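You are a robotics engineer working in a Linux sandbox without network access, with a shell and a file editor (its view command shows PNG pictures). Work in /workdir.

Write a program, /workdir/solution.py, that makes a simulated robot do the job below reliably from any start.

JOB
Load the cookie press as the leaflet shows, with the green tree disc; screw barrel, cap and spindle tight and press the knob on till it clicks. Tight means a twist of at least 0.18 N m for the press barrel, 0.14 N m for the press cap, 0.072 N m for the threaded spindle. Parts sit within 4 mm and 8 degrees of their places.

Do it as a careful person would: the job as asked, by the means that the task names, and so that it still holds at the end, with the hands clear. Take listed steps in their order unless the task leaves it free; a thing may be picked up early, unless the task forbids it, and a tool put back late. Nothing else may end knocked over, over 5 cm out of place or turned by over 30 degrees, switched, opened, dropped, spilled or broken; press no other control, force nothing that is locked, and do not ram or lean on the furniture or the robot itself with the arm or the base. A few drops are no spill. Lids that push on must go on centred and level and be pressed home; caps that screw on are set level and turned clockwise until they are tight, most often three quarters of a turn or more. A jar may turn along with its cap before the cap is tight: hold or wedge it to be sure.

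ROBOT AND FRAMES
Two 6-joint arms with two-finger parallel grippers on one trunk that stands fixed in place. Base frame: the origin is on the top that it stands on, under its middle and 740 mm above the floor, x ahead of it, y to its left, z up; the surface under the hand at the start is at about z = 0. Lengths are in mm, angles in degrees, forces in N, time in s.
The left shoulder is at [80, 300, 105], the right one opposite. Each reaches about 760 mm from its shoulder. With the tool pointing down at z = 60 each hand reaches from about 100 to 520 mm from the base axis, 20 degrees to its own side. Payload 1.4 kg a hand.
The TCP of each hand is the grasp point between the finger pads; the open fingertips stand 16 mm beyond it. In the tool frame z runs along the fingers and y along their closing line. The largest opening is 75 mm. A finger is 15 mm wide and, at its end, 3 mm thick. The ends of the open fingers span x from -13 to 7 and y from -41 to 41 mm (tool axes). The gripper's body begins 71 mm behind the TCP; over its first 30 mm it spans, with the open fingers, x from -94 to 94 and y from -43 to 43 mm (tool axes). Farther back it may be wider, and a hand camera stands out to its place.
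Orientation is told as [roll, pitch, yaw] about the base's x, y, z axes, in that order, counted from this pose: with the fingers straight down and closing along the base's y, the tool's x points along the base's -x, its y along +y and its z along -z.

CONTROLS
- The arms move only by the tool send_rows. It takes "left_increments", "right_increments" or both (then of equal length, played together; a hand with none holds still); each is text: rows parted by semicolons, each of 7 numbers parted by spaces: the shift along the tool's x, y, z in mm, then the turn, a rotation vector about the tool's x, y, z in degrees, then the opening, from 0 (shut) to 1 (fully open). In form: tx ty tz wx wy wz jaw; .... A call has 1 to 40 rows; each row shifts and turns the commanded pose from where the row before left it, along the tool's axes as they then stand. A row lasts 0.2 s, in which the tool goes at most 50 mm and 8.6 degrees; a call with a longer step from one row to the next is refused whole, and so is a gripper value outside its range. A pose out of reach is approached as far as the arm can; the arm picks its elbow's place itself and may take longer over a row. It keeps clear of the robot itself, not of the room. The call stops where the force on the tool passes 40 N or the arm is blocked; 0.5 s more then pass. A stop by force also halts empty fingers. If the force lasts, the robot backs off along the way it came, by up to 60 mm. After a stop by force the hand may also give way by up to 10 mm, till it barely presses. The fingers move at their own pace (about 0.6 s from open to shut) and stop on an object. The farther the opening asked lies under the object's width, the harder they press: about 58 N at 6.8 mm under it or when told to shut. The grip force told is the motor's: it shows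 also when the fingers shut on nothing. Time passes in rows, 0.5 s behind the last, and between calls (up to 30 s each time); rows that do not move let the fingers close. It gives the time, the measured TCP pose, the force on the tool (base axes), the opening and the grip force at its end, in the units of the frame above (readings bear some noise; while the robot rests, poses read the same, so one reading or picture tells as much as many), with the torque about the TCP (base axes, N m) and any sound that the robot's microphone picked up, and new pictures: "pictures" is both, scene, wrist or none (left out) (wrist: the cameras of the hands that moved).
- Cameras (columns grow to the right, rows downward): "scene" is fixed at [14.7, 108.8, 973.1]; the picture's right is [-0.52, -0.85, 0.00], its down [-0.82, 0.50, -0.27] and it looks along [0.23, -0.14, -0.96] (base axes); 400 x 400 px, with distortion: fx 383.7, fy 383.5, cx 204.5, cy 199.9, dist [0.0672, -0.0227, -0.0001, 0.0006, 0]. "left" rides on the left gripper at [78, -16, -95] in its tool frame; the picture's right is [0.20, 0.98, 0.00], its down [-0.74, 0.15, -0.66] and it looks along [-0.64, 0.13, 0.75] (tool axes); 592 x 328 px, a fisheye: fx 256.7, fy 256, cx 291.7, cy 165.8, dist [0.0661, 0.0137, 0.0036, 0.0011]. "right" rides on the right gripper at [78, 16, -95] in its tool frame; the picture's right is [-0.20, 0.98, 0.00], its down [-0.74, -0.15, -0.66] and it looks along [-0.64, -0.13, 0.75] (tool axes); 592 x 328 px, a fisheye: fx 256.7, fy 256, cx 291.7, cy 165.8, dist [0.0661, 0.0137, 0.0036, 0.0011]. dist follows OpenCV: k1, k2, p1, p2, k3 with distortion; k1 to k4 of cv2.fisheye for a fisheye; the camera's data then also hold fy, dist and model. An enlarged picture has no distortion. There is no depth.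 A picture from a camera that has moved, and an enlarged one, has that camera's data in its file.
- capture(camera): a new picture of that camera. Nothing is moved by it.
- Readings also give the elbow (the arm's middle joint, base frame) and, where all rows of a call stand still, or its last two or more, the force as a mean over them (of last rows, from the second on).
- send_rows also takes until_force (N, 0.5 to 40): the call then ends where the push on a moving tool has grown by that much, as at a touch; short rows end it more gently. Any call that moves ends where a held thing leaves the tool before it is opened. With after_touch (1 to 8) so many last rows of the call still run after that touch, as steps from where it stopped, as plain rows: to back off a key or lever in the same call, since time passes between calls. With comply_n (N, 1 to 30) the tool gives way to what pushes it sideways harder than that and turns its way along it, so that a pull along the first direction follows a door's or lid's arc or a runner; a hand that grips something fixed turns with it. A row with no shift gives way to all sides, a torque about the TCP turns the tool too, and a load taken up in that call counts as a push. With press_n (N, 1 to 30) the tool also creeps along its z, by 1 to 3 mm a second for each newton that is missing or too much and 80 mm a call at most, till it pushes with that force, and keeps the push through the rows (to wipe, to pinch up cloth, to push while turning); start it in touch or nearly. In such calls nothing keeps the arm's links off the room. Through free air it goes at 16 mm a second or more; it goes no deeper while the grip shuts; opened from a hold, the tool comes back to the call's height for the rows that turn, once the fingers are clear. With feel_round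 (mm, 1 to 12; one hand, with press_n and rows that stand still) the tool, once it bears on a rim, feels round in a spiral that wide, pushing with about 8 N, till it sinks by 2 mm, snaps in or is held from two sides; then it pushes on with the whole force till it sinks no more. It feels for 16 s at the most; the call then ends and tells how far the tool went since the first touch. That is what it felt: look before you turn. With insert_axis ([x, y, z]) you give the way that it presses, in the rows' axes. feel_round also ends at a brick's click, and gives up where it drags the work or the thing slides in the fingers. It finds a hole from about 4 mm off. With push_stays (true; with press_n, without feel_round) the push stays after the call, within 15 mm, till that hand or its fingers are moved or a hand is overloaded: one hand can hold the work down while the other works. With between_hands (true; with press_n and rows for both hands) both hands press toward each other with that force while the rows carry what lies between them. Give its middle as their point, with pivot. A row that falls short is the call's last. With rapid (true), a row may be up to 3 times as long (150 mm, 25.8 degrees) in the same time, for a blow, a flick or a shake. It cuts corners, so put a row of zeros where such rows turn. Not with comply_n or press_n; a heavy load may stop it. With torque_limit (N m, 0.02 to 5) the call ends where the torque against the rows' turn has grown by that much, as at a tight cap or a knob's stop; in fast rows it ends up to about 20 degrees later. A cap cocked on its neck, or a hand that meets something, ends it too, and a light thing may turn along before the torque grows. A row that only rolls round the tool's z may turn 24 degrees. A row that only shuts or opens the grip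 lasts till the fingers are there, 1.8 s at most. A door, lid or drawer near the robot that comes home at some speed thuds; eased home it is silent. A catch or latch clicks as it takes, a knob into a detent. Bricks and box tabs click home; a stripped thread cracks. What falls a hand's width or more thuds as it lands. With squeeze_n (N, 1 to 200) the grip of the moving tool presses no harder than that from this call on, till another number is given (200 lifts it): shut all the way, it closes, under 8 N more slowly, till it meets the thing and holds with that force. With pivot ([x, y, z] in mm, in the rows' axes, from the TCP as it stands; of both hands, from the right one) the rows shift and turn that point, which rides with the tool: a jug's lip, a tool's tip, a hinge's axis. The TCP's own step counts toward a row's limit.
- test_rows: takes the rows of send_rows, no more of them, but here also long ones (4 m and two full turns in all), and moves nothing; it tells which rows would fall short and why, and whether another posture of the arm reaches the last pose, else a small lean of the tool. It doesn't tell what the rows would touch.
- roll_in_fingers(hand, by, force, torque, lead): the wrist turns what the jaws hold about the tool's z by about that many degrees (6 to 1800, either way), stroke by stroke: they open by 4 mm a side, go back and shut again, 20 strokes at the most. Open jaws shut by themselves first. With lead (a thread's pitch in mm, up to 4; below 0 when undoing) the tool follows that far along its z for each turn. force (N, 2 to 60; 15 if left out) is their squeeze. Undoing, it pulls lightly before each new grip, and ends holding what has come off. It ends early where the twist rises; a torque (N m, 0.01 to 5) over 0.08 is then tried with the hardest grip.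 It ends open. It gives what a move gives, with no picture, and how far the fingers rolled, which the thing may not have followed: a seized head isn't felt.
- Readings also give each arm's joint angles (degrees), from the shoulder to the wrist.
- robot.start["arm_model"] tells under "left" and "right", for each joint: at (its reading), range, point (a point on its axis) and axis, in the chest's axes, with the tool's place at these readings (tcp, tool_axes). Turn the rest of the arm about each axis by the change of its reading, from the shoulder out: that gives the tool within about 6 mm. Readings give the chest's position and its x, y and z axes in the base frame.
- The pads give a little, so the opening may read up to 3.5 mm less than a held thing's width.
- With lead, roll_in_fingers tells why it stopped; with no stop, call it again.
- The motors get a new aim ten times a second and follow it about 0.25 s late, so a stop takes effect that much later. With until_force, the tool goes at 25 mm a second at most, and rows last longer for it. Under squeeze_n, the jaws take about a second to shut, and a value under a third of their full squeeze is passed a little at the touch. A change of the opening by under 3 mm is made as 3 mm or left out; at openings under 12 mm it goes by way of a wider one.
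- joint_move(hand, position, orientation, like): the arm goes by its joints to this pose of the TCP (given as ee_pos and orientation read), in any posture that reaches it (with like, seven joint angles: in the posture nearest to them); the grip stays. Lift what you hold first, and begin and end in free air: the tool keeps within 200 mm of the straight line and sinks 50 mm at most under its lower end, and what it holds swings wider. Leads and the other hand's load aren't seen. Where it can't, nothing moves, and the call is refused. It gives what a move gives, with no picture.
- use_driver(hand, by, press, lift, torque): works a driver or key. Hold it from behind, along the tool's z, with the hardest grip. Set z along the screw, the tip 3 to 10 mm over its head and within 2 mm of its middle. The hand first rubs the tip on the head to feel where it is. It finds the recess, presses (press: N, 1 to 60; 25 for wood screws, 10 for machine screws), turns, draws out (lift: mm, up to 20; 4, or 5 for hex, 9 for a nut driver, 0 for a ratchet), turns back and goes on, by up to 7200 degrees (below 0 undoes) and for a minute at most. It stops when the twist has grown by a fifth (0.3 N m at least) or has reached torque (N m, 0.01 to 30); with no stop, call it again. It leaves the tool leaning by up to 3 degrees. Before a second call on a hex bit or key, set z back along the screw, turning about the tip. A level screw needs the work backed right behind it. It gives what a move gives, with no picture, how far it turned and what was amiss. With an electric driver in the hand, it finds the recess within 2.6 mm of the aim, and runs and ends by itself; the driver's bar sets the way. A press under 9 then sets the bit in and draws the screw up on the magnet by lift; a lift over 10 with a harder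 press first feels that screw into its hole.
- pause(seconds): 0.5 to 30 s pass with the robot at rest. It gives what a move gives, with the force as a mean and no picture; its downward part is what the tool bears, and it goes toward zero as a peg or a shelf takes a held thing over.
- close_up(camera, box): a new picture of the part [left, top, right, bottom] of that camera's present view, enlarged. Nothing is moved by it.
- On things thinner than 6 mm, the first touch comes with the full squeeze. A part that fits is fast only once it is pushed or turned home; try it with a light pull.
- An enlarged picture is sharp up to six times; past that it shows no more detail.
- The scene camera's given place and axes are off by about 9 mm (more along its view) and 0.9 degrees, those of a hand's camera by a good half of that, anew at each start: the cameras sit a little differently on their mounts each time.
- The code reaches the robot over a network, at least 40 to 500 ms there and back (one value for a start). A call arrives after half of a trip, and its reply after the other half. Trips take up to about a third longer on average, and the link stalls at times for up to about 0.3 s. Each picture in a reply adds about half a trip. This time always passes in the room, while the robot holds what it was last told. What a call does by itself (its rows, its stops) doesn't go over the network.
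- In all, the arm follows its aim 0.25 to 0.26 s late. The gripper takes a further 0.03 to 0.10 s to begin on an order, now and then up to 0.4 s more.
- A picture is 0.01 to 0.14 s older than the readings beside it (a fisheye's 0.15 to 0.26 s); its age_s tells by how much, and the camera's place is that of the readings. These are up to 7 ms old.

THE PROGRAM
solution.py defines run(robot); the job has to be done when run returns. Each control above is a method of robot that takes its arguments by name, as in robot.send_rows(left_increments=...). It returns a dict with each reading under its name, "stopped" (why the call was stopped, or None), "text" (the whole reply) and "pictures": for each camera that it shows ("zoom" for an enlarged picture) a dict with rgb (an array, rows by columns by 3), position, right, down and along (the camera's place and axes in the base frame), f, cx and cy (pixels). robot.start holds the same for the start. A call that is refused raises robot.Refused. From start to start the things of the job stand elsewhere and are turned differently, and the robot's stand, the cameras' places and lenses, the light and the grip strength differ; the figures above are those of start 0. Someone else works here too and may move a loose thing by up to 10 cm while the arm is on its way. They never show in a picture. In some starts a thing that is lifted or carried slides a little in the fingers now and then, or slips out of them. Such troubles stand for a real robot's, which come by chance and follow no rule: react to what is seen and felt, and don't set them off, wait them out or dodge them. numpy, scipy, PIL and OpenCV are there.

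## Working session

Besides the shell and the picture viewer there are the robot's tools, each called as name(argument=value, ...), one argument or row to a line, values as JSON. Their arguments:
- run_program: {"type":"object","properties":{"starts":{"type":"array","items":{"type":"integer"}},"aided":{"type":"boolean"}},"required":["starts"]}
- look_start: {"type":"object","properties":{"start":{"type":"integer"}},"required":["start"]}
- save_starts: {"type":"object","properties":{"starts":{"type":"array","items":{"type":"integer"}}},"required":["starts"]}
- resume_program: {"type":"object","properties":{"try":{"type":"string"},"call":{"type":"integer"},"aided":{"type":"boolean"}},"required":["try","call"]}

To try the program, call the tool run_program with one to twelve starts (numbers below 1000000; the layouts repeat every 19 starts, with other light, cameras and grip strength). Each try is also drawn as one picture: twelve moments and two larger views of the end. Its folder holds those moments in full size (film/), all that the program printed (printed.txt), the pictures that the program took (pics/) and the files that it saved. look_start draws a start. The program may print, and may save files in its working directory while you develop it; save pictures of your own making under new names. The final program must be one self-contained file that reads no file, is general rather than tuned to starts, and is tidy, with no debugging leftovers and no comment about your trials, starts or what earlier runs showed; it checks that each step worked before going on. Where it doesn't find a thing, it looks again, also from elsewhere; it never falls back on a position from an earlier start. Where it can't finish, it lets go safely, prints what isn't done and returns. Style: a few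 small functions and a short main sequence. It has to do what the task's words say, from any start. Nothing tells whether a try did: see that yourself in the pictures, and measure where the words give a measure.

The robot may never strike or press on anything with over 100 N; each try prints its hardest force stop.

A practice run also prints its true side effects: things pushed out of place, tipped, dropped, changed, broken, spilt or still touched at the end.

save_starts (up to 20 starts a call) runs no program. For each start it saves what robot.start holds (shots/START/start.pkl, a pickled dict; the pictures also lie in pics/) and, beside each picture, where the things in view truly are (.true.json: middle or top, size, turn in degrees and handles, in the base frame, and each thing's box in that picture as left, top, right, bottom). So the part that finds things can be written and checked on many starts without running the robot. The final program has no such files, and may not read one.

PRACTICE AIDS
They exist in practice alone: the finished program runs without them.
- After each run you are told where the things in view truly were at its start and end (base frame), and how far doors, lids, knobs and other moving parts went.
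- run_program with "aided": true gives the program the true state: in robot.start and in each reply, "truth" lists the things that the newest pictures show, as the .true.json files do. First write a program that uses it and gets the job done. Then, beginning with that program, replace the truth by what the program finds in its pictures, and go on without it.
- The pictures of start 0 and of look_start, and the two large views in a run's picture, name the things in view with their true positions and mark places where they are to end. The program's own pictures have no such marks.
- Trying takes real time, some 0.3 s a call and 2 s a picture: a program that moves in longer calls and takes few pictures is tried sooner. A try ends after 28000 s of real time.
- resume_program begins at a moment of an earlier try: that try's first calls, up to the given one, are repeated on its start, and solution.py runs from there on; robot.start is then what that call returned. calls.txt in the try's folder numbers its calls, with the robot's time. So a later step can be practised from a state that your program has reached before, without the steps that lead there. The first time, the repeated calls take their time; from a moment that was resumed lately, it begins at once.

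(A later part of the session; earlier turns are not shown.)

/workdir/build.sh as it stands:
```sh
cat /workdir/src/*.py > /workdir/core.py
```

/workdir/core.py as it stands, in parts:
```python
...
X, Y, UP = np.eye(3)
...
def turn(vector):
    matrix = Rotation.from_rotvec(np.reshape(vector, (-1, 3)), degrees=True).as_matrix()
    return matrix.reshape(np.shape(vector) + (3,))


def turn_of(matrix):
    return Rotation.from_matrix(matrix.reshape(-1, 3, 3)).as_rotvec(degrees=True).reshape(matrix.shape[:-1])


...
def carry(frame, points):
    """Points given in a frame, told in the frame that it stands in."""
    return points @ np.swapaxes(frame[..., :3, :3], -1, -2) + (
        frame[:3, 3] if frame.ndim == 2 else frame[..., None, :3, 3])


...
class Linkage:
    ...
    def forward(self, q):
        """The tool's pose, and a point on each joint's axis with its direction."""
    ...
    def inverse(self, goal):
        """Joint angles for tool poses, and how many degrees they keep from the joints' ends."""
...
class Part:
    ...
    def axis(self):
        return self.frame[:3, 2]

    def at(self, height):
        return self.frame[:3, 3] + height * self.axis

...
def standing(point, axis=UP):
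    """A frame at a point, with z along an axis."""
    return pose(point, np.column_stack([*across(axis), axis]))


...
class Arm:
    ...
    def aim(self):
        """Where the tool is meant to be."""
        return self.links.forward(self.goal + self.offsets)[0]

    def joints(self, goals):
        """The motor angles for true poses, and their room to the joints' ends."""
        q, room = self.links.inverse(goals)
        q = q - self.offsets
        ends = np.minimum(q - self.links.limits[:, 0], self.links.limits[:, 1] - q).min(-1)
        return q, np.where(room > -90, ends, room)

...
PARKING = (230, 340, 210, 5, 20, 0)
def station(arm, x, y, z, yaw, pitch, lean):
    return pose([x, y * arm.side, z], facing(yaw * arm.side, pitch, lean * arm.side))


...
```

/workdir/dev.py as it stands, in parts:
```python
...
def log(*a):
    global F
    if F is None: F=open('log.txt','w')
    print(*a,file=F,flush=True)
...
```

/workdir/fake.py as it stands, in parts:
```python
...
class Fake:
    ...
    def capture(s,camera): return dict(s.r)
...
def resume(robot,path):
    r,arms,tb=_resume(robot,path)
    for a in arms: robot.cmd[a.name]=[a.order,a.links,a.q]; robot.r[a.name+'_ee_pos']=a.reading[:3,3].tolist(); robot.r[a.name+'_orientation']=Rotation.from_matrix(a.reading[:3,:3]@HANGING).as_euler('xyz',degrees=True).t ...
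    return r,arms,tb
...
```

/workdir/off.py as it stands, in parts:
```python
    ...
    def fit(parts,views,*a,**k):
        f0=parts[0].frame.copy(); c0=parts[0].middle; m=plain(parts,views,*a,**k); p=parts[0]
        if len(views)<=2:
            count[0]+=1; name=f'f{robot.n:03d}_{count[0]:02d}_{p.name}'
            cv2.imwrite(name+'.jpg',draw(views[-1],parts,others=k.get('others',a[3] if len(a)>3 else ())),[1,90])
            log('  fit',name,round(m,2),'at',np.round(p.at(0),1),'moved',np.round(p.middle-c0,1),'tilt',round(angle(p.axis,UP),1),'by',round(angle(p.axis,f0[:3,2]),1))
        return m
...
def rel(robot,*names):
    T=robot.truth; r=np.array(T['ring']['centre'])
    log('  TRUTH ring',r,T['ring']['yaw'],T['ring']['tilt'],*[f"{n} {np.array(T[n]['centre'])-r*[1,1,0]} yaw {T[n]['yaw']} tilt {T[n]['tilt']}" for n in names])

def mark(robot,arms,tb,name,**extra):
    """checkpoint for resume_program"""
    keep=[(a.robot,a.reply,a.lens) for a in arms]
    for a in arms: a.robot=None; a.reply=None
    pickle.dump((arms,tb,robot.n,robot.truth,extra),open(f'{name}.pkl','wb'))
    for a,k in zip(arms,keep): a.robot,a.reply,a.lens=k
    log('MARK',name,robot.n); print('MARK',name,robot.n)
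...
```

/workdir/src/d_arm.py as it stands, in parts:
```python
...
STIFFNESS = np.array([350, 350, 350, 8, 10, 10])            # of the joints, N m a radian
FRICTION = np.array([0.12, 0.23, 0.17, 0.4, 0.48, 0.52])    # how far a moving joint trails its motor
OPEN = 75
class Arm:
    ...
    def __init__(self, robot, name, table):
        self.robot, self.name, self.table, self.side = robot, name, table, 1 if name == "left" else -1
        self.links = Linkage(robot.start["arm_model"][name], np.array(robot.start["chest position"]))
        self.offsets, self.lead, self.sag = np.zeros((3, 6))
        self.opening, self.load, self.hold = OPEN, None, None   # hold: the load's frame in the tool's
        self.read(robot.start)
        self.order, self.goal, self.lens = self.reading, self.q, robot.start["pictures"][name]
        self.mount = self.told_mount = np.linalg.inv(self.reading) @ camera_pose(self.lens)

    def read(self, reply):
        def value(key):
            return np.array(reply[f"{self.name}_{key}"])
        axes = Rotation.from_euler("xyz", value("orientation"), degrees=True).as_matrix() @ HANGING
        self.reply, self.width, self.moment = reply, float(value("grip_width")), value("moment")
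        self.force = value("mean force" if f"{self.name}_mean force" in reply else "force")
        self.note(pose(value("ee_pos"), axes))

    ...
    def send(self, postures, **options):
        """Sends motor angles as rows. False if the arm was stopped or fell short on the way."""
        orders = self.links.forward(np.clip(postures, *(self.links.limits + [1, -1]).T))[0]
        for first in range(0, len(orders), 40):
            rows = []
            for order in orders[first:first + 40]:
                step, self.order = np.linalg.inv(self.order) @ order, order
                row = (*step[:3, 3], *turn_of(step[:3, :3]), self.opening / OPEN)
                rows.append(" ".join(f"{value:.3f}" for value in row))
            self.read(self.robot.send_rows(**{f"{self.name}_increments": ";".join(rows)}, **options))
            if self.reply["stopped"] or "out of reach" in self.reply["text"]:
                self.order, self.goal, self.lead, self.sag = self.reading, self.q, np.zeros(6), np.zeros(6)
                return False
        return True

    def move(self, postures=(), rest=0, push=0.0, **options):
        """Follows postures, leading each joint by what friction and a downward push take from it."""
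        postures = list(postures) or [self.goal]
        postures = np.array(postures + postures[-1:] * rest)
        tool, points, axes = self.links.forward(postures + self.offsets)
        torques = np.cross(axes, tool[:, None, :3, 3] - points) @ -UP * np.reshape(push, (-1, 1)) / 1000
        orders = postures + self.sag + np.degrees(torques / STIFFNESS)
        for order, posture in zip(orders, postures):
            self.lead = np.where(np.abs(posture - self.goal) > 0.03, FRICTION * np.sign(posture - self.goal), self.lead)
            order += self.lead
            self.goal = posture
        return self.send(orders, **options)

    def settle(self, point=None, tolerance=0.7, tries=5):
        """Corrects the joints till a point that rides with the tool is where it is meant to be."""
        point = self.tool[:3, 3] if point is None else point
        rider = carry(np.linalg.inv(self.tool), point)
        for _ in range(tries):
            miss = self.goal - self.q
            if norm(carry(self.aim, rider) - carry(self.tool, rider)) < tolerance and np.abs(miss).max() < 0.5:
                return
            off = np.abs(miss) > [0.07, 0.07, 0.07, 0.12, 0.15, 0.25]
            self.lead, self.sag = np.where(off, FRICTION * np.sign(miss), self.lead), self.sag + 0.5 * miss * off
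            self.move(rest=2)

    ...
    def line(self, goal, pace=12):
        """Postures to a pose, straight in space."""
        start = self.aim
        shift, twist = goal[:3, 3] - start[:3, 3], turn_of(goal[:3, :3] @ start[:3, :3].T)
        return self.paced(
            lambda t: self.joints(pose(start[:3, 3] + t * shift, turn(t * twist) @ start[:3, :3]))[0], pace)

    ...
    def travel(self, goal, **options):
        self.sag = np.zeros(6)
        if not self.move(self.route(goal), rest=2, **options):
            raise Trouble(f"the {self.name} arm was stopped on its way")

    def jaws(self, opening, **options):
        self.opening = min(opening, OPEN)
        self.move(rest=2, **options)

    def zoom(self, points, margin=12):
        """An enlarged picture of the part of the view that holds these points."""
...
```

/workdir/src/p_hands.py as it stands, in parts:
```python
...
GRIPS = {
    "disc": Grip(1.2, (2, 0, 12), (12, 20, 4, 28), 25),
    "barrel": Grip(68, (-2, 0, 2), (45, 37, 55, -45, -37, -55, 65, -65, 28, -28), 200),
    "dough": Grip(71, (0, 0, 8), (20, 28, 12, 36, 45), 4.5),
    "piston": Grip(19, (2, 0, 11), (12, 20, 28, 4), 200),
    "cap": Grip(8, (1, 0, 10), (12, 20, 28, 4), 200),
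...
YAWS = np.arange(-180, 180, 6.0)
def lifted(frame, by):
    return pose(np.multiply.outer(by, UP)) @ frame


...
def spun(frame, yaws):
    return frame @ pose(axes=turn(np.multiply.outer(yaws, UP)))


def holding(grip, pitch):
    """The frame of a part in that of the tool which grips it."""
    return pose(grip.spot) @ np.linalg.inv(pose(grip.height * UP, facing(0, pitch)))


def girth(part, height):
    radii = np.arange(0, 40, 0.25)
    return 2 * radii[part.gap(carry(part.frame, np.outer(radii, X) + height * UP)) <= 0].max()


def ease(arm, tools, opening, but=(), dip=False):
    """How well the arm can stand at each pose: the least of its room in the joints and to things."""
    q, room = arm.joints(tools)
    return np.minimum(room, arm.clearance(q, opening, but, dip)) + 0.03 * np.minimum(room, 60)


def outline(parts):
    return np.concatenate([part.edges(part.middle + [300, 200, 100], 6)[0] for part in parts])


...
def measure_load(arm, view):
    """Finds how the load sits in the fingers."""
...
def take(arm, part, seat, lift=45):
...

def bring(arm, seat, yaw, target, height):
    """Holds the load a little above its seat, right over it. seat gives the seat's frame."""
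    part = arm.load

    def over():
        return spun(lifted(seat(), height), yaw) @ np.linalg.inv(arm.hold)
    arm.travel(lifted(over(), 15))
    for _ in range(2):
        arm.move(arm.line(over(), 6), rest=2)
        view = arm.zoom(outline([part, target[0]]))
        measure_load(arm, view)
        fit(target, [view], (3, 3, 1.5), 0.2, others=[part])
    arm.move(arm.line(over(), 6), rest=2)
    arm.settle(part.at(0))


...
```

```bash
cd /workdir && grep -A1 -E "^ #(2|5|13|32|41|55|57|70|83|96|109|122|135) " runs/016_start2/log.txt | grep order | cut -c1-150; sed -n '60,62p' runs/016_start2/calls.txt | cut -c1-600
```

```text
      order-q [ 0.1  -0.5   0.6  -0.79 -0.05 -0.3 ] goal-q [ 0.22 -0.27  0.43 -0.39 -0.53  0.22] tcp miss [ 0.67 -2.27 -1.  ]
      order-q [-0.26  0.16  0.05 -0.25 -0.71 -0.69] goal-q [-0.38 -0.07 -0.12  0.15 -0.23 -0.17] tcp miss [0.6  0.65 0.75]
      order-q [-0.03 -0.48  0.22 -0.73  0.62  0.41] goal-q [-0.15 -0.25  0.05 -0.33  0.14 -0.11] tcp miss [1.39 0.1  1.48]
      order-q [-0.12  0.01  0.04  0.19 -1.55  0.51] goal-q [ 0.   -0.22  0.21 -0.21 -1.07 -0.01] tcp miss [-1.28 -1.14  3.11]
      order-q [-0.06  0.29 -0.1   0.14  0.81  0.34] goal-q [-0.18  0.06  0.07 -0.26  0.33 -0.18] tcp miss [ 2.34  0.3  -0.75]
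      order-q [-0.01 -0.29  0.28 -0.61  0.57 -0.82] goal-q [ 0.11 -0.06  0.11 -0.21  0.09 -0.3 ] tcp miss [-0.25 -0.39 -0.15]
      order-q [-0.09  0.36 -0.55  0.59  0.69  0.75] goal-q [ 0.03  0.13 -0.38  0.19  0.21  0.23] tcp miss [ 0.78 -0.6   0.83]
      order-q [-0.23  0.15 -0.51  0.63  0.55  0.48] goal-q [-0.11 -0.08 -0.34  0.23  0.07 -0.04] tcp miss [1.01 0.19 1.97]
      order-q [-0.01  0.24 -0.58  0.68  0.78  0.63] goal-q [ 0.11  0.01 -0.41  0.28  0.3   0.11] tcp miss [ 0.36 -0.38  1.72]
      order-q [-0.14  0.37 -0.88  0.85  0.68  0.5 ] goal-q [-0.02  0.14 -0.71  0.45  0.2  -0.02] tcp miss [ 1.08 -0.5   2.23]
      order-q [-0.23  0.36 -0.99  1.12  0.74  0.35] goal-q [-0.11  0.13 -0.82  0.72  0.26 -0.17] tcp miss [1.4  0.59 2.8 ]
      order-q [-0.5   0.34 -1.01  0.86  0.34 -0.1 ] goal-q [-0.38  0.11 -0.84  0.46 -0.14 -0.62] tcp miss [2.44 0.15 2.99]
60 85.7 s capture
61 87.8 s send_rows
62 87.9 s capture
```

```bash
cd /workdir
python - <<'E'
p='/workdir/src/d_arm.py'; s=open(p).read()
s=s.replace("np.array([0.12, 0.23","np.array([0.04, 0.23")
s=s.replace("self.offsets, self.lead, self.sag = np.zeros((3, 6))","self.offsets, self.lead = np.zeros((2, 6))")
s=s.replace("self.order, self.goal, self.lead, self.sag = self.reading, self.q, np.zeros(6), np.zeros(6)","self.order, self.goal, self.lead = self.reading, self.q, np.zeros(6)")
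s=s.replace("postures + self.sag + np","postures + np")
s=s.replace("""            self.lead, self.sag = np.where(off, FRICTION * np.sign(miss), self.lead), self.sag + 0.5 * miss * off
""","""            self.lead = np.where(off, FRICTION * np.sign(miss), self.lead)
            share = 0.9 if np.abs(miss).max() > 1 else 0.6
            self.order = self.links.forward(self.links.inverse(self.order)[0] - share * miss * off)[0]
""")
s=s.replace("tolerance=0.7, tries=5","tolerance=0.9, tries=4").replace("np.abs(miss).max() < 0.5:","np.abs(miss).max() < 0.6 * tolerance:")
s=s.replace("        self.sag = np.zeros(6)\n","")
s=s.replace("""was stopped on its way")
""","""was stopped on its way")
        self.settle(tolerance=3, tries=2)
""")
open(p,'w').write(s)
p='/workdir/src/p_hands.py'; s=open(p).read()
s=s[:s.index("def bring(")]+'''def seat(table, height):
    return standing(table.press[0].at(height))


def find_press(arm, view, shift=(3, 3, 1.5)):
    return fit(arm.table.press, [view], shift, 0.1, others=[arm.load] if arm.load else [])


def bring(arm, rim, height):
    """Holds the load's foot at a height right over the press, whose rim it is to pass."""
    part, table = arm.load, arm.table

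    def over(level, yaw):
        return spun(seat(table, level), yaw) @ np.linalg.inv(arm.hold)
    room = [ease(arm, over(level, YAWS), arm.width + 10, table.press) for level in (height, rim + 22)]
    yaw = YAWS[np.minimum(room[0], room[1] + 8).argmax()]
    arm.travel(over(rim + 20, yaw))
    for _ in range(2):
        arm.move(arm.line(over(rim + 9, yaw), 6), rest=2)
        view = arm.zoom(np.r_[outline([part]), carry(seat(table, rim), 30 * turn(YAWS[:, None] * UP) @ X)])
        measure_load(arm, view)
        find_press(arm, view)
    arm.move(arm.line(over(rim + 5, yaw), 6), rest=2)
    arm.settle(part.at(0))
    return over(height, yaw)


def release(arm, by=10, back=40):
    arm.load = None
    arm.jaws(arm.width + by)
    arm.move(arm.line(lifted(arm.aim, back), 8))


def sweep(arm, part, grip):
    """The pitch, the first yaw and the angle of the longest free stroke round a part's axis."""
    options = []
    for pitch in grip.pitches:
        tools = spun(standing(part.at(0)), YAWS) @ np.linalg.inv(holding(grip, pitch))
        free = ease(arm, tools, OPEN, arm.table.press + [part], True) > 9
        labels = ndimage.label(np.tile(free, 2))[0]
        run = np.flatnonzero(labels == np.bincount(labels, labels > 0).argmax()) if free.any() else np.zeros(1)
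        span = min(6 * np.ptp(run), 150)
        options.append((span - 2 * abs(pitch - 12), pitch, -180 + 6 * run.mean() + span / 2, span))
    return max(options)
'''
open(p,'w').write(s)
E
sh build.sh
cat > solution.py <<'E'
import sys; sys.path.insert(0,'/workdir')
from off import *
def run(robot):
    robot,arms,tb=resume(robot,'016_start2/barrel_tight'); L,R=arms; P=tb.parts; ring=P['ring']; b=P['barrel']
    def peek(*n): robot.capture(camera='scene'); rel(robot,*n)
    L.opening=OPEN; L.move(L.line(lifted(L.aim,32),8),rest=2); L.settle(tolerance=2); b.frame=seat(tb,12.4); core.fit(tb.press,[L.zoom(outline(tb.press))],(5,5,2),0.1)
    log('DOUGH'); d=P['dough']; take(L,d,seat(tb,55),60); peek('dough')
    g=bring(L,117,54); peek('dough'); L.move(L.line(g,8),rest=1); peek('dough'); release(L,8,25); d.frame=seat(tb,12.4); tb.press.append(d); peek('dough'); L.zoom(outline([b]))
    L.opening=OPEN; L.travel(station(L,*PARKING)); mark(robot,arms,tb,'dough')
    log('PISTON'); d=P['piston']; take(R,d,seat(tb,95)); peek('piston')
    g=bring(R,117,93); peek('piston'); R.move(R.line(g,5),rest=1); peek('piston'); release(R,5,30); d.frame=seat(tb,91.4); tb.press.append(d); peek('piston'); find_press(R,R.zoom(outline([d])))
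    mark(robot,arms,tb,'piston')
    log('CAP'); d=P['cap']; take(R,d,seat(tb,115)); peek('cap')
    g=bring(R,117,108); peek('cap'); R.move(R.line(g,3),rest=2); log('foot',d.at(0)-ring.at(0)); peek('cap')
    mark(robot,arms,tb,'cap_on')
E
OMP_NUM_THREADS=1 python fake.py 2 | tail -5
```

```text
MARK dough 159
MARK piston 180
MARK cap_on 197
sim 71.99999999999999 cpu 5.907084941864014
```

resume_program(
  try="016_start2",
  call=135,
  aided=true,
)

```text
start 2: the program ran to its end; ended at 288 s after 76 calls; force stops 0; side effects: press cap is still touched; picture: runs/018_start2/film.png
truly, at the start (base frame, mm): press nose ring middle [235.0, -29.0, 11.0], turned -80.0 degrees; tree disc middle [235.0, 160.0, 23.0], turned -90.0 degrees; chilled dough log middle [335.0, 205.0, 47.0], turned -90.0 degrees; piston middle [186.0, -138.0, 19.0], turned 134.0 degrees; press barrel middle [351.0, 135.0, 32.0], turned 89.0 degrees; press cap middle [356.0, -181.0, 21.0], turned -130.0 degrees; threaded spindle middle [327.0, -247.0, 62.0], turned -89.0 degrees; press knob middle [245.0, -216.0, 18.0], turned -45.0 degrees; parts board middle [275.0, -198.0, 18.0], turned -89.0 degrees; star disc middle [235.0, 222.0, 23.0], turned -90.0 degrees; disc board middle [290.0, 160.0, 11.0], turned -90.0 degrees; cross disc middle [235.0, 98.0, 23.0], turned -90.0 degrees; leaflet middle [534.0, -17.0, 133.0], turned -94.0 degrees
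truly, at the end (base frame, mm): press nose ring middle [241.0, -28.0, 11.0], turned -60.0 degrees; press barrel middle [241.0, -28.0, 65.0], turned -92.0 degrees; press cap middle [240.0, -28.0, 123.0], turned -121.0 degrees; threaded spindle middle [327.0, -247.0, 62.0], turned -89.0 degrees; press knob middle [245.0, -216.0, 18.0], turned -45.0 degrees; cross disc middle [235.0, 98.0, 23.0], turned -90.0 degrees; parts board middle [275.0, -198.0, 18.0], turned -89.0 degrees; star disc middle [235.0, 222.0, 23.0], turned -90.0 degrees; disc board middle [290.0, 160.0, 11.0], turned -90.0 degrees; leaflet middle [534.0, -17.0, 133.0], turned -94.0 degrees
MARK dough 163
MARK piston 188
MARK cap_on 211
```

```bash
cd /workdir && cat > lg.sh <<'E'
# lg.sh RUN : compact log
sed "s/TRUTH ring/T/; s/  */ /g; s/\['stops so far[^]]*\]//" runs/$1/log.txt | cut -c1-${2:-200}
E
sh lg.sh 018_start2; tail -2 runs/018_start2/calls.txt; python mont.py tmp/m.png 6 0.42 runs/018_start2/f*_*.jpg
```

```text
 #136 193.7 l n7 [240.1, -22.2, 147.2] [2.9, -15.1, 9.0] F [-2.74, 6.82, -3.52] [-0.07, 0.02, -0.04] w 75.0 0.0 
 #137 194.9 l n3 [241.1, -22.3, 149.7] [3.0, -14.6, 8.0] F [-3.65, 6.67, -4.03] [-0.05, -0.1, 0.06] w 75.0 0.0 
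 fit f138_01_ring 0.38 at [232.3 -34.1 3.1] moved [-1.5 1.8 0.8] tilt 0.8 by 0.2
DOUGH
 #139 198.4 l n12 [318.6, 205.9, 127.8] [5.0, -20.2, 0.3] F [3.67, -2.0, 2.41] [0.06, 0.01, 0.08] w 75.0 0.1 
 fit f140_02_dough 0.6 at [338.8 191.9 9.1] moved [2.1 0.6 0.1] tilt 0.3 by 0.3
 #141 199.7 l n2 [325.9, 207.5, 108.6] [5.2, -19.5, 0.2] F [0.4, -1.6, 2.4] [0.05, 0.05, 0.1] w 55.9 0.0 
 #142 201.4 l n6 [336.0, 207.4, 85.0] [5.0, -19.8, 0.3] F [-1.03, -0.4, 2.24] [0.07, 0.08, 0.05] w 55.9 0.0 
 #143 202.6 l n3 [336.0, 208.0, 86.6] [4.7, -20.2, 0.3] F [4.46, -3.11, 1.62] [0.06, 0.04, 0.06] w 55.9 0.0 
 #144 205.8 l n7 {'squeeze_n': 4.5} [335.8, 208.0, 86.7] [4.7, -20.4, 0.1] F [2.45, -1.73, 0.65] [0.06, 0.04, 0.05] w 32.6 4.1 
 #145 208.2 l n9 [334.4, 208.2, 147.3] [4.9, -19.7, 0.0] F [-4.2, 2.5, -4.9] [0.0, -0.03, -0.04] w 32.6 4.1 
 fit f146_03_dough 0.34 at [335.9 189.6 69.1] moved [-0.1 -2.5 -0.2] tilt 1.2 by 0.5
 T [235. -24. 11.] -71.0 0 dough [ 98. 230. 108.] yaw -90.0 tilt 1
 #148 212.2 l n14 [244.4, -18.9, 217.5] [5.0, -19.1, -64.3] F [-3.58, 5.88, -6.41] [-0.04, -0.09, 0.02] w 32.6 4.1 
 #149 213.6 l n4 [244.0, -17.4, 206.4] [4.9, -19.1, -64.3] F [3.09, -6.76, 3.82] [0.08, -0.01, 0.06] w 32.6 4.3 
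 fit f150_04_dough 0.32 at [229.6 -29.3 125.6] moved [-0.5 0.3 -3.1] tilt 4.6 by 4.5
 fit f150_05_ring 0.48 at [233.4 -35.6 3. ] moved [ 1.1 -1.4 -0.1] tilt 1.2 by 0.4
 #151 215.5 l n3 [244.0, -15.2, 208.8] [6.0, -23.3, -64.7] F [2.96, -5.25, 3.12] [0.04, 0.14, 0.01] w 32.6 4.5 
 fit f152_06_dough 0.39 at [228.9 -27.7 129.5] moved [-3.3 3. 1.2] tilt 2.9 by 2.6
 fit f152_07_ring 0.52 at [233.7 -36.9 2.9] moved [ 0.3 -1.4 -0.1] tilt 1.3 by 0.1
 #153 217.4 l n4 [245.8, -17.8, 202.8] [7.6, -25.4, -65.0] F [3.32, -5.6, 3.04] [0.06, 0.06, -0.09] w 32.6 3.9 
 #154 218.5 l n3 [248.9, -18.5, 203.7] [7.5, -25.9, -64.6] F [-1.29, 1.02, -2.4] [0.11, 0.03, 0.0] w 32.6 4.0 
 #155 219.7 l n3 [247.9, -20.2, 204.9] [7.6, -26.1, -64.9] F [-1.13, 3.43, -3.57] [0.05, 0.06, -0.04] w 32.6 4.0 
 T [235. -24. 11.] -71.0 0 dough [ 7. -3. 164.] yaw -154.0 tilt 7
 #157 222.3 l n10 [246.6, -20.3, 138.0] [7.8, -25.8, -65.0] F [3.1, -4.6, 1.3] [0.09, 0.01, -0.03] w 32.6 3.9 
 T [240. -27. 11.] -60.0 1 dough [ 1. 2. 97.] yaw -155.0 tilt 5
 #159 223.8 l n3 [247.3, -21.6, 138.6] [7.8, -26.2, -64.9] F [3.13, -5.6, 2.6] [0.08, 0.05, -0.03] w 40.6 0.0 
 #160 225.2 l n4 [248.6, -22.9, 162.5] [7.8, -26.9, -65.0] F [-1.6, 3.9, -3.5] [-0.09, -0.01, -0.05] w 40.6 0.1 
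 T [241. -27. 11.] -60.0 0 dough [ 1. 1. 52.] yaw -156.0 tilt 0
 #163 229.5 l n18 [223.8, 351.8, 207.1] [4.2, -18.8, 1.6] F [1.83, 1.07, 3.36] [0.05, -0.04, 0.06] w 74.6 0.1 
MARK dough 163
PISTON
 #164 232.6 r n12 [170.4, -127.9, 89.3] [2.9, -14.0, -1.6] F [-0.13, -0.21, 1.85] [-0.06, 0.11, 0.06] w 75.0 0.0 
 fit f165_08_piston 0.66 at [ 178.7 -141.1 10. ] moved [ 0.9 2.8 -4.5] tilt 0.3 by 0.3
 #166 234.0 r n3 [175.0, -126.7, 66.0] [2.6, -13.5, -1.4] F [-0.9, 1.5, 2.7] [-0.05, -0.01, -0.06] w 37.1 0.1 
 #167 235.8 r n6 [179.8, -127.3, 41.6] [2.5, -13.3, -1.1] F [-1.74, 0.37, 6.17] [-0.05, 0.05, -0.06] w 37.1 0.1 
 #168 237.0 r n3 [180.2, -127.1, 41.9] [2.6, -13.2, -1.3] F [-2.53, -1.05, 3.78] [-0.06, 0.04, -0.06] w 37.1 0.1 
 #169 238.1 r n3 [181.8, -127.3, 41.9] [3.3, -13.8, -1.6] F [0.86, 3.14, 3.95] [-0.03, 0.1, -0.06] w 37.1 0.1 
 #170 239.3 r n3 [182.7, -124.5, 41.8] [3.1, -13.5, -1.4] F [-2.34, -4.14, 0.25] [0.07, 0.03, 0.06] w 37.1 0.0 
 #171 241.5 r n7 {'squeeze_n': 200} [183.5, -125.1, 42.5] [3.0, -13.8, -1.7] F [0.05, -0.51, 3.79] [-0.06, 0.1, 0.06] w 17.7 57.8 
 #172 243.4 r n7 [184.5, -123.0, 88.4] [3.2, -14.2, -1.7] F [1.8, -1.5, -3.7] [0.07, 0.0, 0.07] w 17.7 58.1 
 fit f173_09_piston 0.69 at [ 184.2 -138. 56.4] moved [3.8 0.5 0.5] tilt 0.9 by 0.8
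 T [241. -27. 11.] -60.0 0 piston [ -50. -108. 65.] yaw 131.0 tilt 1
 #175 247.9 r n14 [234.4, -18.1, 172.3] [-1.0, -16.3, 61.0] F [-3.7, -4.2, -4.45] [0.05, -0.05, -0.07] w 17.7 58.1 
 #176 249.0 r n3 [233.3, -19.7, 174.4] [-1.0, -16.0, 61.1] F [-2.39, -1.98, -3.84] [0.03, -0.1, -0.08] w 17.7 58.3 
 #177 250.4 r n4 [232.4, -20.2, 162.5] [-0.8, -15.7, 61.1] F [2.98, 5.33, 3.08] [-0.11, 0.01, -0.08] w 17.7 58.6 
 fit f178_10_piston 0.66 at [235.8 -34.6 129.5] moved [ 0. -0. -0.] tilt 0.1 by 0.0
 fit f178_11_ring 0.46 at [236.1 -32.4 1.6] moved [ 2.4 4.6 -1.3] tilt 1.4 by 0.2
 #179 252.0 r n3 [234.6, -16.0, 161.0] [-0.8, -15.8, 61.0] F [-3.08, -5.45, -3.57] [-0.13, 0.02, 0.07] w 17.7 58.3 
 fit f180_12_piston 0.68 at [238.4 -30.7 128.2] moved [ 0. -0. -0.] tilt 0.1 by 0.0
 fit f180_13_ring 0.5 at [235.8 -32.4 1.6] moved [-0.2 -0. -0.1] tilt 1.4 by 0.1
 #181 253.7 r n3 [234.4, -16.1, 157.1] [-0.8, -15.7, 61.0] F [2.93, 4.47, 2.62] [-0.09, -0.01, 0.07] w 17.7 57.4 
 T [241. -27. 11.] -60.0 0 piston [ 0. 1. 133.] yaw -167.0 tilt 1
 #183 255.8 r n7 [233.9, -16.4, 129.0] [-0.8, -15.7, 61.0] F [4.2, 5.0, 2.6] [-0.12, 0.01, 0.05] w 17.7 57.7 
 T [241. -27. 11.] -60.0 0 piston [ -1. 0. 105.] yaw -167.0 tilt 1
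 #185 257.2 r n3 [234.4, -16.5, 128.9] [-0.8, -15.7, 60.9] F [1.33, 2.65, 0.43] [-0.08, 0.0, 0.06] w 22.8 0.1 
 #186 258.6 r n4 [235.6, -15.4, 157.9] [-0.7, -16.1, 60.8] F [-3.2, -4.6, -3.5] [0.04, -0.11, 0.04] w 22.8 0.1 
 T [241. -27. 11.] -60.0 0 piston [ -1. 0. 103.] yaw -167.0 tilt 0
 fit f188_14_ring 0.49 at [234.3 -34.5 1.2] moved [-1.5 -2.2 -0.4] tilt 1.4 by 0.0
MARK piston 188
CAP
 #189 262.5 r n12 [346.1, -184.8, 76.5] [-1.3, -15.4, 47.3] F [5.53, 2.47, 0.95] [-0.07, 0.06, -0.07] w 75.0 0.0 
 fit f190_15_cap 0.65 at [ 347. -189.4 9.3] moved [ 2.1 2.4 -1.2] tilt 0.3 by 0.3
 #191 263.8 r n2 [350.9, -178.7, 56.7] [-0.9, -14.9, 47.2] F [1.5, -2.1, 2.1] [-0.05, 0.06, 0.04] w 75.0 0.1 
 #192 265.5 r n6 [354.6, -175.3, 32.2] [-0.9, -15.2, 47.2] F [-0.06, -1.23, 2.72] [-0.05, 0.08, 0.06] w 75.0 0.0 
 #193 266.7 r n3 [354.7, -173.9, 31.2] [-0.9, -15.3, 47.2] F [-0.18, -1.25, 3.14] [-0.04, 0.06, 0.04] w 75.0 0.0 
 #194 267.9 r n3 [355.1, -174.9, 30.5] [-0.8, -15.1, 47.1] F [-4.88, -1.62, -0.16] [0.0, 0.01, -0.07] w 75.0 0.0 
 #195 270.0 r n7 {'squeeze_n': 200} [356.4, -174.8, 30.3] [-1.0, -15.2, 47.5] F [-3.94, -1.39, 0.53] [-0.02, -0.03, -0.08] w 54.9 57.8 
 #196 272.0 r n7 [354.6, -175.6, 77.1] [-1.0, -15.2, 47.5] F [0.3, 0.5, -4.2] [-0.04, -0.08, -0.05] w 54.9 57.3 
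 fit f197_16_cap 0.77 at [ 346.4 -190. 55.4] moved [ 1.1 0.2 -0.7] tilt 0.7 by 0.4
 T [241. -27. 11.] -60.0 0 cap [ 114. -154. 67.] yaw -129.0 tilt 0
 #199 275.8 r n11 [234.2, -16.5, 160.3] [0.2, -15.7, 55.0] F [-3.62, -4.91, -4.32] [0.05, -0.07, 0.03] w 54.9 57.8 
 #200 277.2 r n4 [234.4, -17.3, 149.2] [0.3, -15.7, 54.9] F [2.99, 5.99, 2.48] [-0.09, -0.03, -0.03] w 54.9 57.7 
 fit f201_17_cap 0.77 at [236.8 -33.2 127.3] moved [ 0.1 0.2 -0.1] tilt 0.2 by 0.3
 fit f201_18_ring 0.52 at [236.1 -31.8 -1.7] moved [ 1.8 2.7 -2.9] tilt 1.5 by 0.1
 #202 279.1 r n3 [236.3, -14.9, 147.1] [-0.1, -15.6, 55.0] F [-3.43, -5.52, -3.3] [-0.03, 0.09, 0.1] w 54.9 58.1 
 fit f203_19_cap 0.77 at [238.9 -31.3 125.1] moved [ 0.1 0.1 -0.1] tilt 0.2 by 0.0
 fit f203_20_ring 0.63 at [236. -32.2 0.9] moved [-0.1 -0.4 2.6] tilt 1.5 by 0.0
 #204 281.0 r n3 [236.3, -15.7, 145.3] [-0.1, -15.5, 54.9] F [2.28, 4.05, 2.19] [-0.05, 0.09, 0.03] w 54.9 57.8 
 #205 282.2 r n3 [235.1, -15.0, 145.5] [0.4, -15.7, 54.9] F [-0.39, 0.21, -2.39] [-0.04, -0.04, 0.06] w 54.9 57.9 
 #206 283.3 r n3 [235.8, -15.4, 143.4] [0.0, -15.7, 54.9] F [1.81, 2.36, 2.5] [0.01, 0.1, 0.09] w 54.9 57.6 
 #207 284.5 r n3 [236.4, -14.4, 145.8] [0.2, -15.7, 54.8] F [-3.89, -5.44, -4.29] [0.02, -0.1, 0.04] w 54.9 57.6 
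 #208 285.7 r n3 [236.0, -15.7, 144.4] [0.2, -15.5, 54.8] F [1.3, 3.86, 0.47] [-0.07, 0.0, 0.06] w 54.9 57.8 
 T [241. -27. 11.] -60.0 0 cap [ 0. 0. 133.] yaw -121.0 tilt 1
 #210 287.7 r n7 [234.9, -16.8, 134.1] [0.4, -15.8, 54.6] F [2.46, 4.08, 9.39] [-0.17, 0.22, 0.03] w 54.9 58.3 
foot [ 1.53 -0.81 111.09]
 T [241. -28. 11.] -60.0 0 cap [ -1. 0. 123.] yaw -121.0 tilt 0
MARK cap_on 211
210 287.7 s send_rows
211 287.8 s capture
```

View /workdir/tmp/m.png

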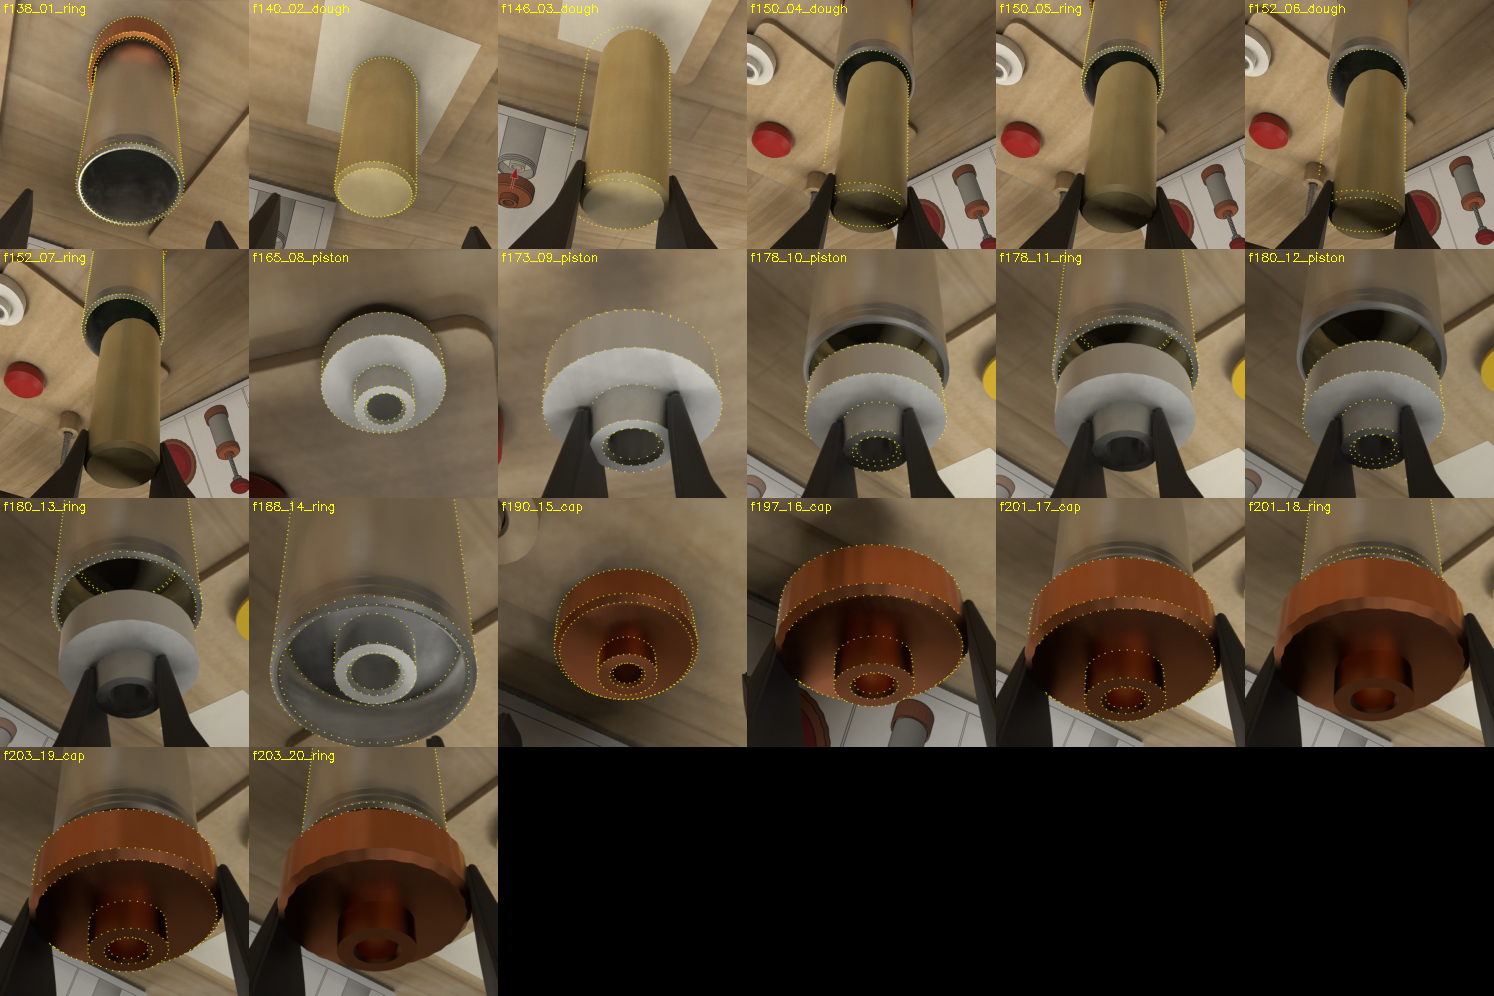

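```bash
cd /workdir
cat >> src/p_hands.py <<'E'

def stroke(arm, hold, axis, start, span, sink, push):
    """Turns the gripped part clockwise while pressing down. Returns the twists read on the way."""
    twists, lean = [], push
    arm.move(rest=3, push=np.linspace(0, push, 4))
    for share in np.split(np.linspace(0, 1, 25)[1:], 4):
        if not arm.move(arm.joints(spun(lifted(axis, -sink * share), start - span * share) @ np.linalg.inv(hold))[0], push=lean):
            break
        twists.append(arm.moment[2])
        lean = np.clip(lean + 0.5 * (push - arm.force[2]), 0.5 * push, push + 12)
    arm.move(rest=1)
    return twists
E
sh build.sh
cat > solution.py <<'E'
import sys; sys.path.insert(0,'/workdir')
from off import *
def run(robot):
    robot,arms,tb=resume(robot,'018_start2/cap_on'); L,R=arms; P=tb.parts; ring=P['ring']; b=P['barrel']
    def peek(*n): robot.capture(camera='scene'); rel(robot,*n)
    def screw(a,d,grip,pitch,start,span,lead,pushes,held=False):
        hold=holding(grip,pitch)
        for k,push in enumerate(pushes):
            if not(held and k==0):
                a.opening=girth(d,grip.height)+14
                y0=turn_of(a.aim[:3,:3]@(standing(d.at(0))@np.linalg.inv(hold))[:3,:3].T)[2]; y0=start-(start-y0+30)%360+30
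                a.move(a.joints(spun(standing(d.at(0)),np.linspace(y0,start,26)[1:])@np.linalg.inv(hold))[0],rest=2); back=a.moment[2]; a.settle(tolerance=1.5,tries=2)
                core.fit([d],[a.zoom(outline([d]))],(2,2,1.5),0.2,others=tb.press)
                a.move(a.line(spun(standing(d.at(0)),start)@np.linalg.inv(hold),4),rest=1); a.jaws(0,squeeze_n=200); h=hold
            else: h=np.linalg.inv(a.aim)@spun(standing(d.at(0)),start); a.load=None; back=0
            t=stroke(a,h,standing(d.at(0)),start,span,lead*span/360,push); log('TWISTS',push,np.array(t),back)
            a.jaws(a.width+14); peek(d.name,'barrel')
    d=P['cap']; g=GRIPS['cap']; R.load=None; R.move(R.line(lifted(R.aim,3))); R.jaws(70); d.frame=standing(d.at(0))
    score,pitch,start,span=sweep(R,d,g); log('sweep',pitch,start,span)
    screw(R,d,g,pitch,start,span,3,[8,20,26,26,26]); d.frame=seat(tb,106); tb.press.append(d)
    R.opening=OPEN; R.move(R.line(lifted(R.aim,30),8),rest=1); find_press(R,R.zoom(outline([d,b])),5)
    mark(robot,arms,tb,'cap_tight')
    log('SPINDLE'); d=P['spindle']; g=GRIPS['spindle']; f=d.frame; d.frame=seat(tb,130); score,pitch,start,span=sweep(R,d,g); log('sweep',pitch,start,span); d.frame=f
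    GRIPS['spindle']=g._replace(pitches=(pitch,)); take(R,d,seat(tb,135),50); peek('spindle')
    d.frame=R.tool@R.hold; y=turn_of(np.linalg.inv(R.hold)[:3,:3]@holding(g,pitch)[:3,:3])[2]; R.hold=spun(R.hold,y)
    over=lambda h:spun(seat(tb,h),start)@np.linalg.inv(R.hold)
    R.travel(over(146))
    for k in range(2):
        R.move(R.line(over(138),5),rest=2); v=R.zoom(np.r_[outline([d]),outline([P['cap']])]); measure_load(R,v); find_press(R,v)
    R.move(R.line(over(135),5),rest=2); R.settle(d.at(0)); peek('spindle')
    mark(robot,arms,tb,'spindle_over')
    for h in (131,128,125,122): R.move(R.line(over(h),2),rest=2); log('foot',d.at(0)-ring.at(0)); peek('spindle')
    mark(robot,arms,tb,'spindle_on',start=start,span=span,pitch=pitch)
E
OMP_NUM_THREADS=1 python fake.py 2 | tail -5; grep sweep tmp/fake_start2/log.txt
```

```text
MARK cap_tight 275
MARK spindle_over 290
MARK spindle_on 298
sim 130.39999999999998 cpu 3.4314708709716797
sweep 12 132.0 150
sweep 36 114.0 114
```

resume_program(
  try="018_start2",
  call=211,
  aided=true,
)

```text
start 2: the program ran to its end; ended at 429 s after 95 calls; force stops 0; side effects: press spindle is still touched; picture: runs/019_start2/film.png
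truly, at the start (base frame, mm): press nose ring middle [235.0, -29.0, 11.0], turned -80.0 degrees; tree disc middle [235.0, 160.0, 23.0], turned -90.0 degrees; chilled dough log middle [335.0, 205.0, 47.0], turned -90.0 degrees; piston middle [186.0, -138.0, 19.0], turned 134.0 degrees; press barrel middle [351.0, 135.0, 32.0], turned 89.0 degrees; press cap middle [356.0, -181.0, 21.0], turned -130.0 degrees; threaded spindle middle [327.0, -247.0, 62.0], turned -89.0 degrees; press knob middle [245.0, -216.0, 18.0], turned -45.0 degrees; parts board middle [275.0, -198.0, 18.0], turned -89.0 degrees; star disc middle [235.0, 222.0, 23.0], turned -90.0 degrees; disc board middle [290.0, 160.0, 11.0], turned -90.0 degrees; cross disc middle [235.0, 98.0, 23.0], turned -90.0 degrees; leaflet middle [534.0, -17.0, 133.0], turned -94.0 degrees
truly, at the end (base frame, mm): press nose ring middle [222.0, -37.0, 11.0], turned 113.0 degrees; press barrel middle [222.0, -37.0, 65.0], turned 78.0 degrees; press cap middle [222.0, -37.0, 119.0], turned -146.0 degrees; threaded spindle middle [232.0, -19.0, 185.0], turned 45.0 degrees; press knob middle [245.0, -216.0, 18.0], turned -45.0 degrees; star disc middle [235.0, 222.0, 23.0], turned -90.0 degrees; cross disc middle [235.0, 98.0, 23.0], turned -90.0 degrees; disc board middle [290.0, 160.0, 11.0], turned -90.0 degrees; parts board middle [275.0, -198.0, 18.0], turned -89.0 degrees; leaflet middle [534.0, -17.0, 133.0], turned -94.0 degrees
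MARK cap_tight 277
MARK spindle_over 298
MARK spindle_on 306
```

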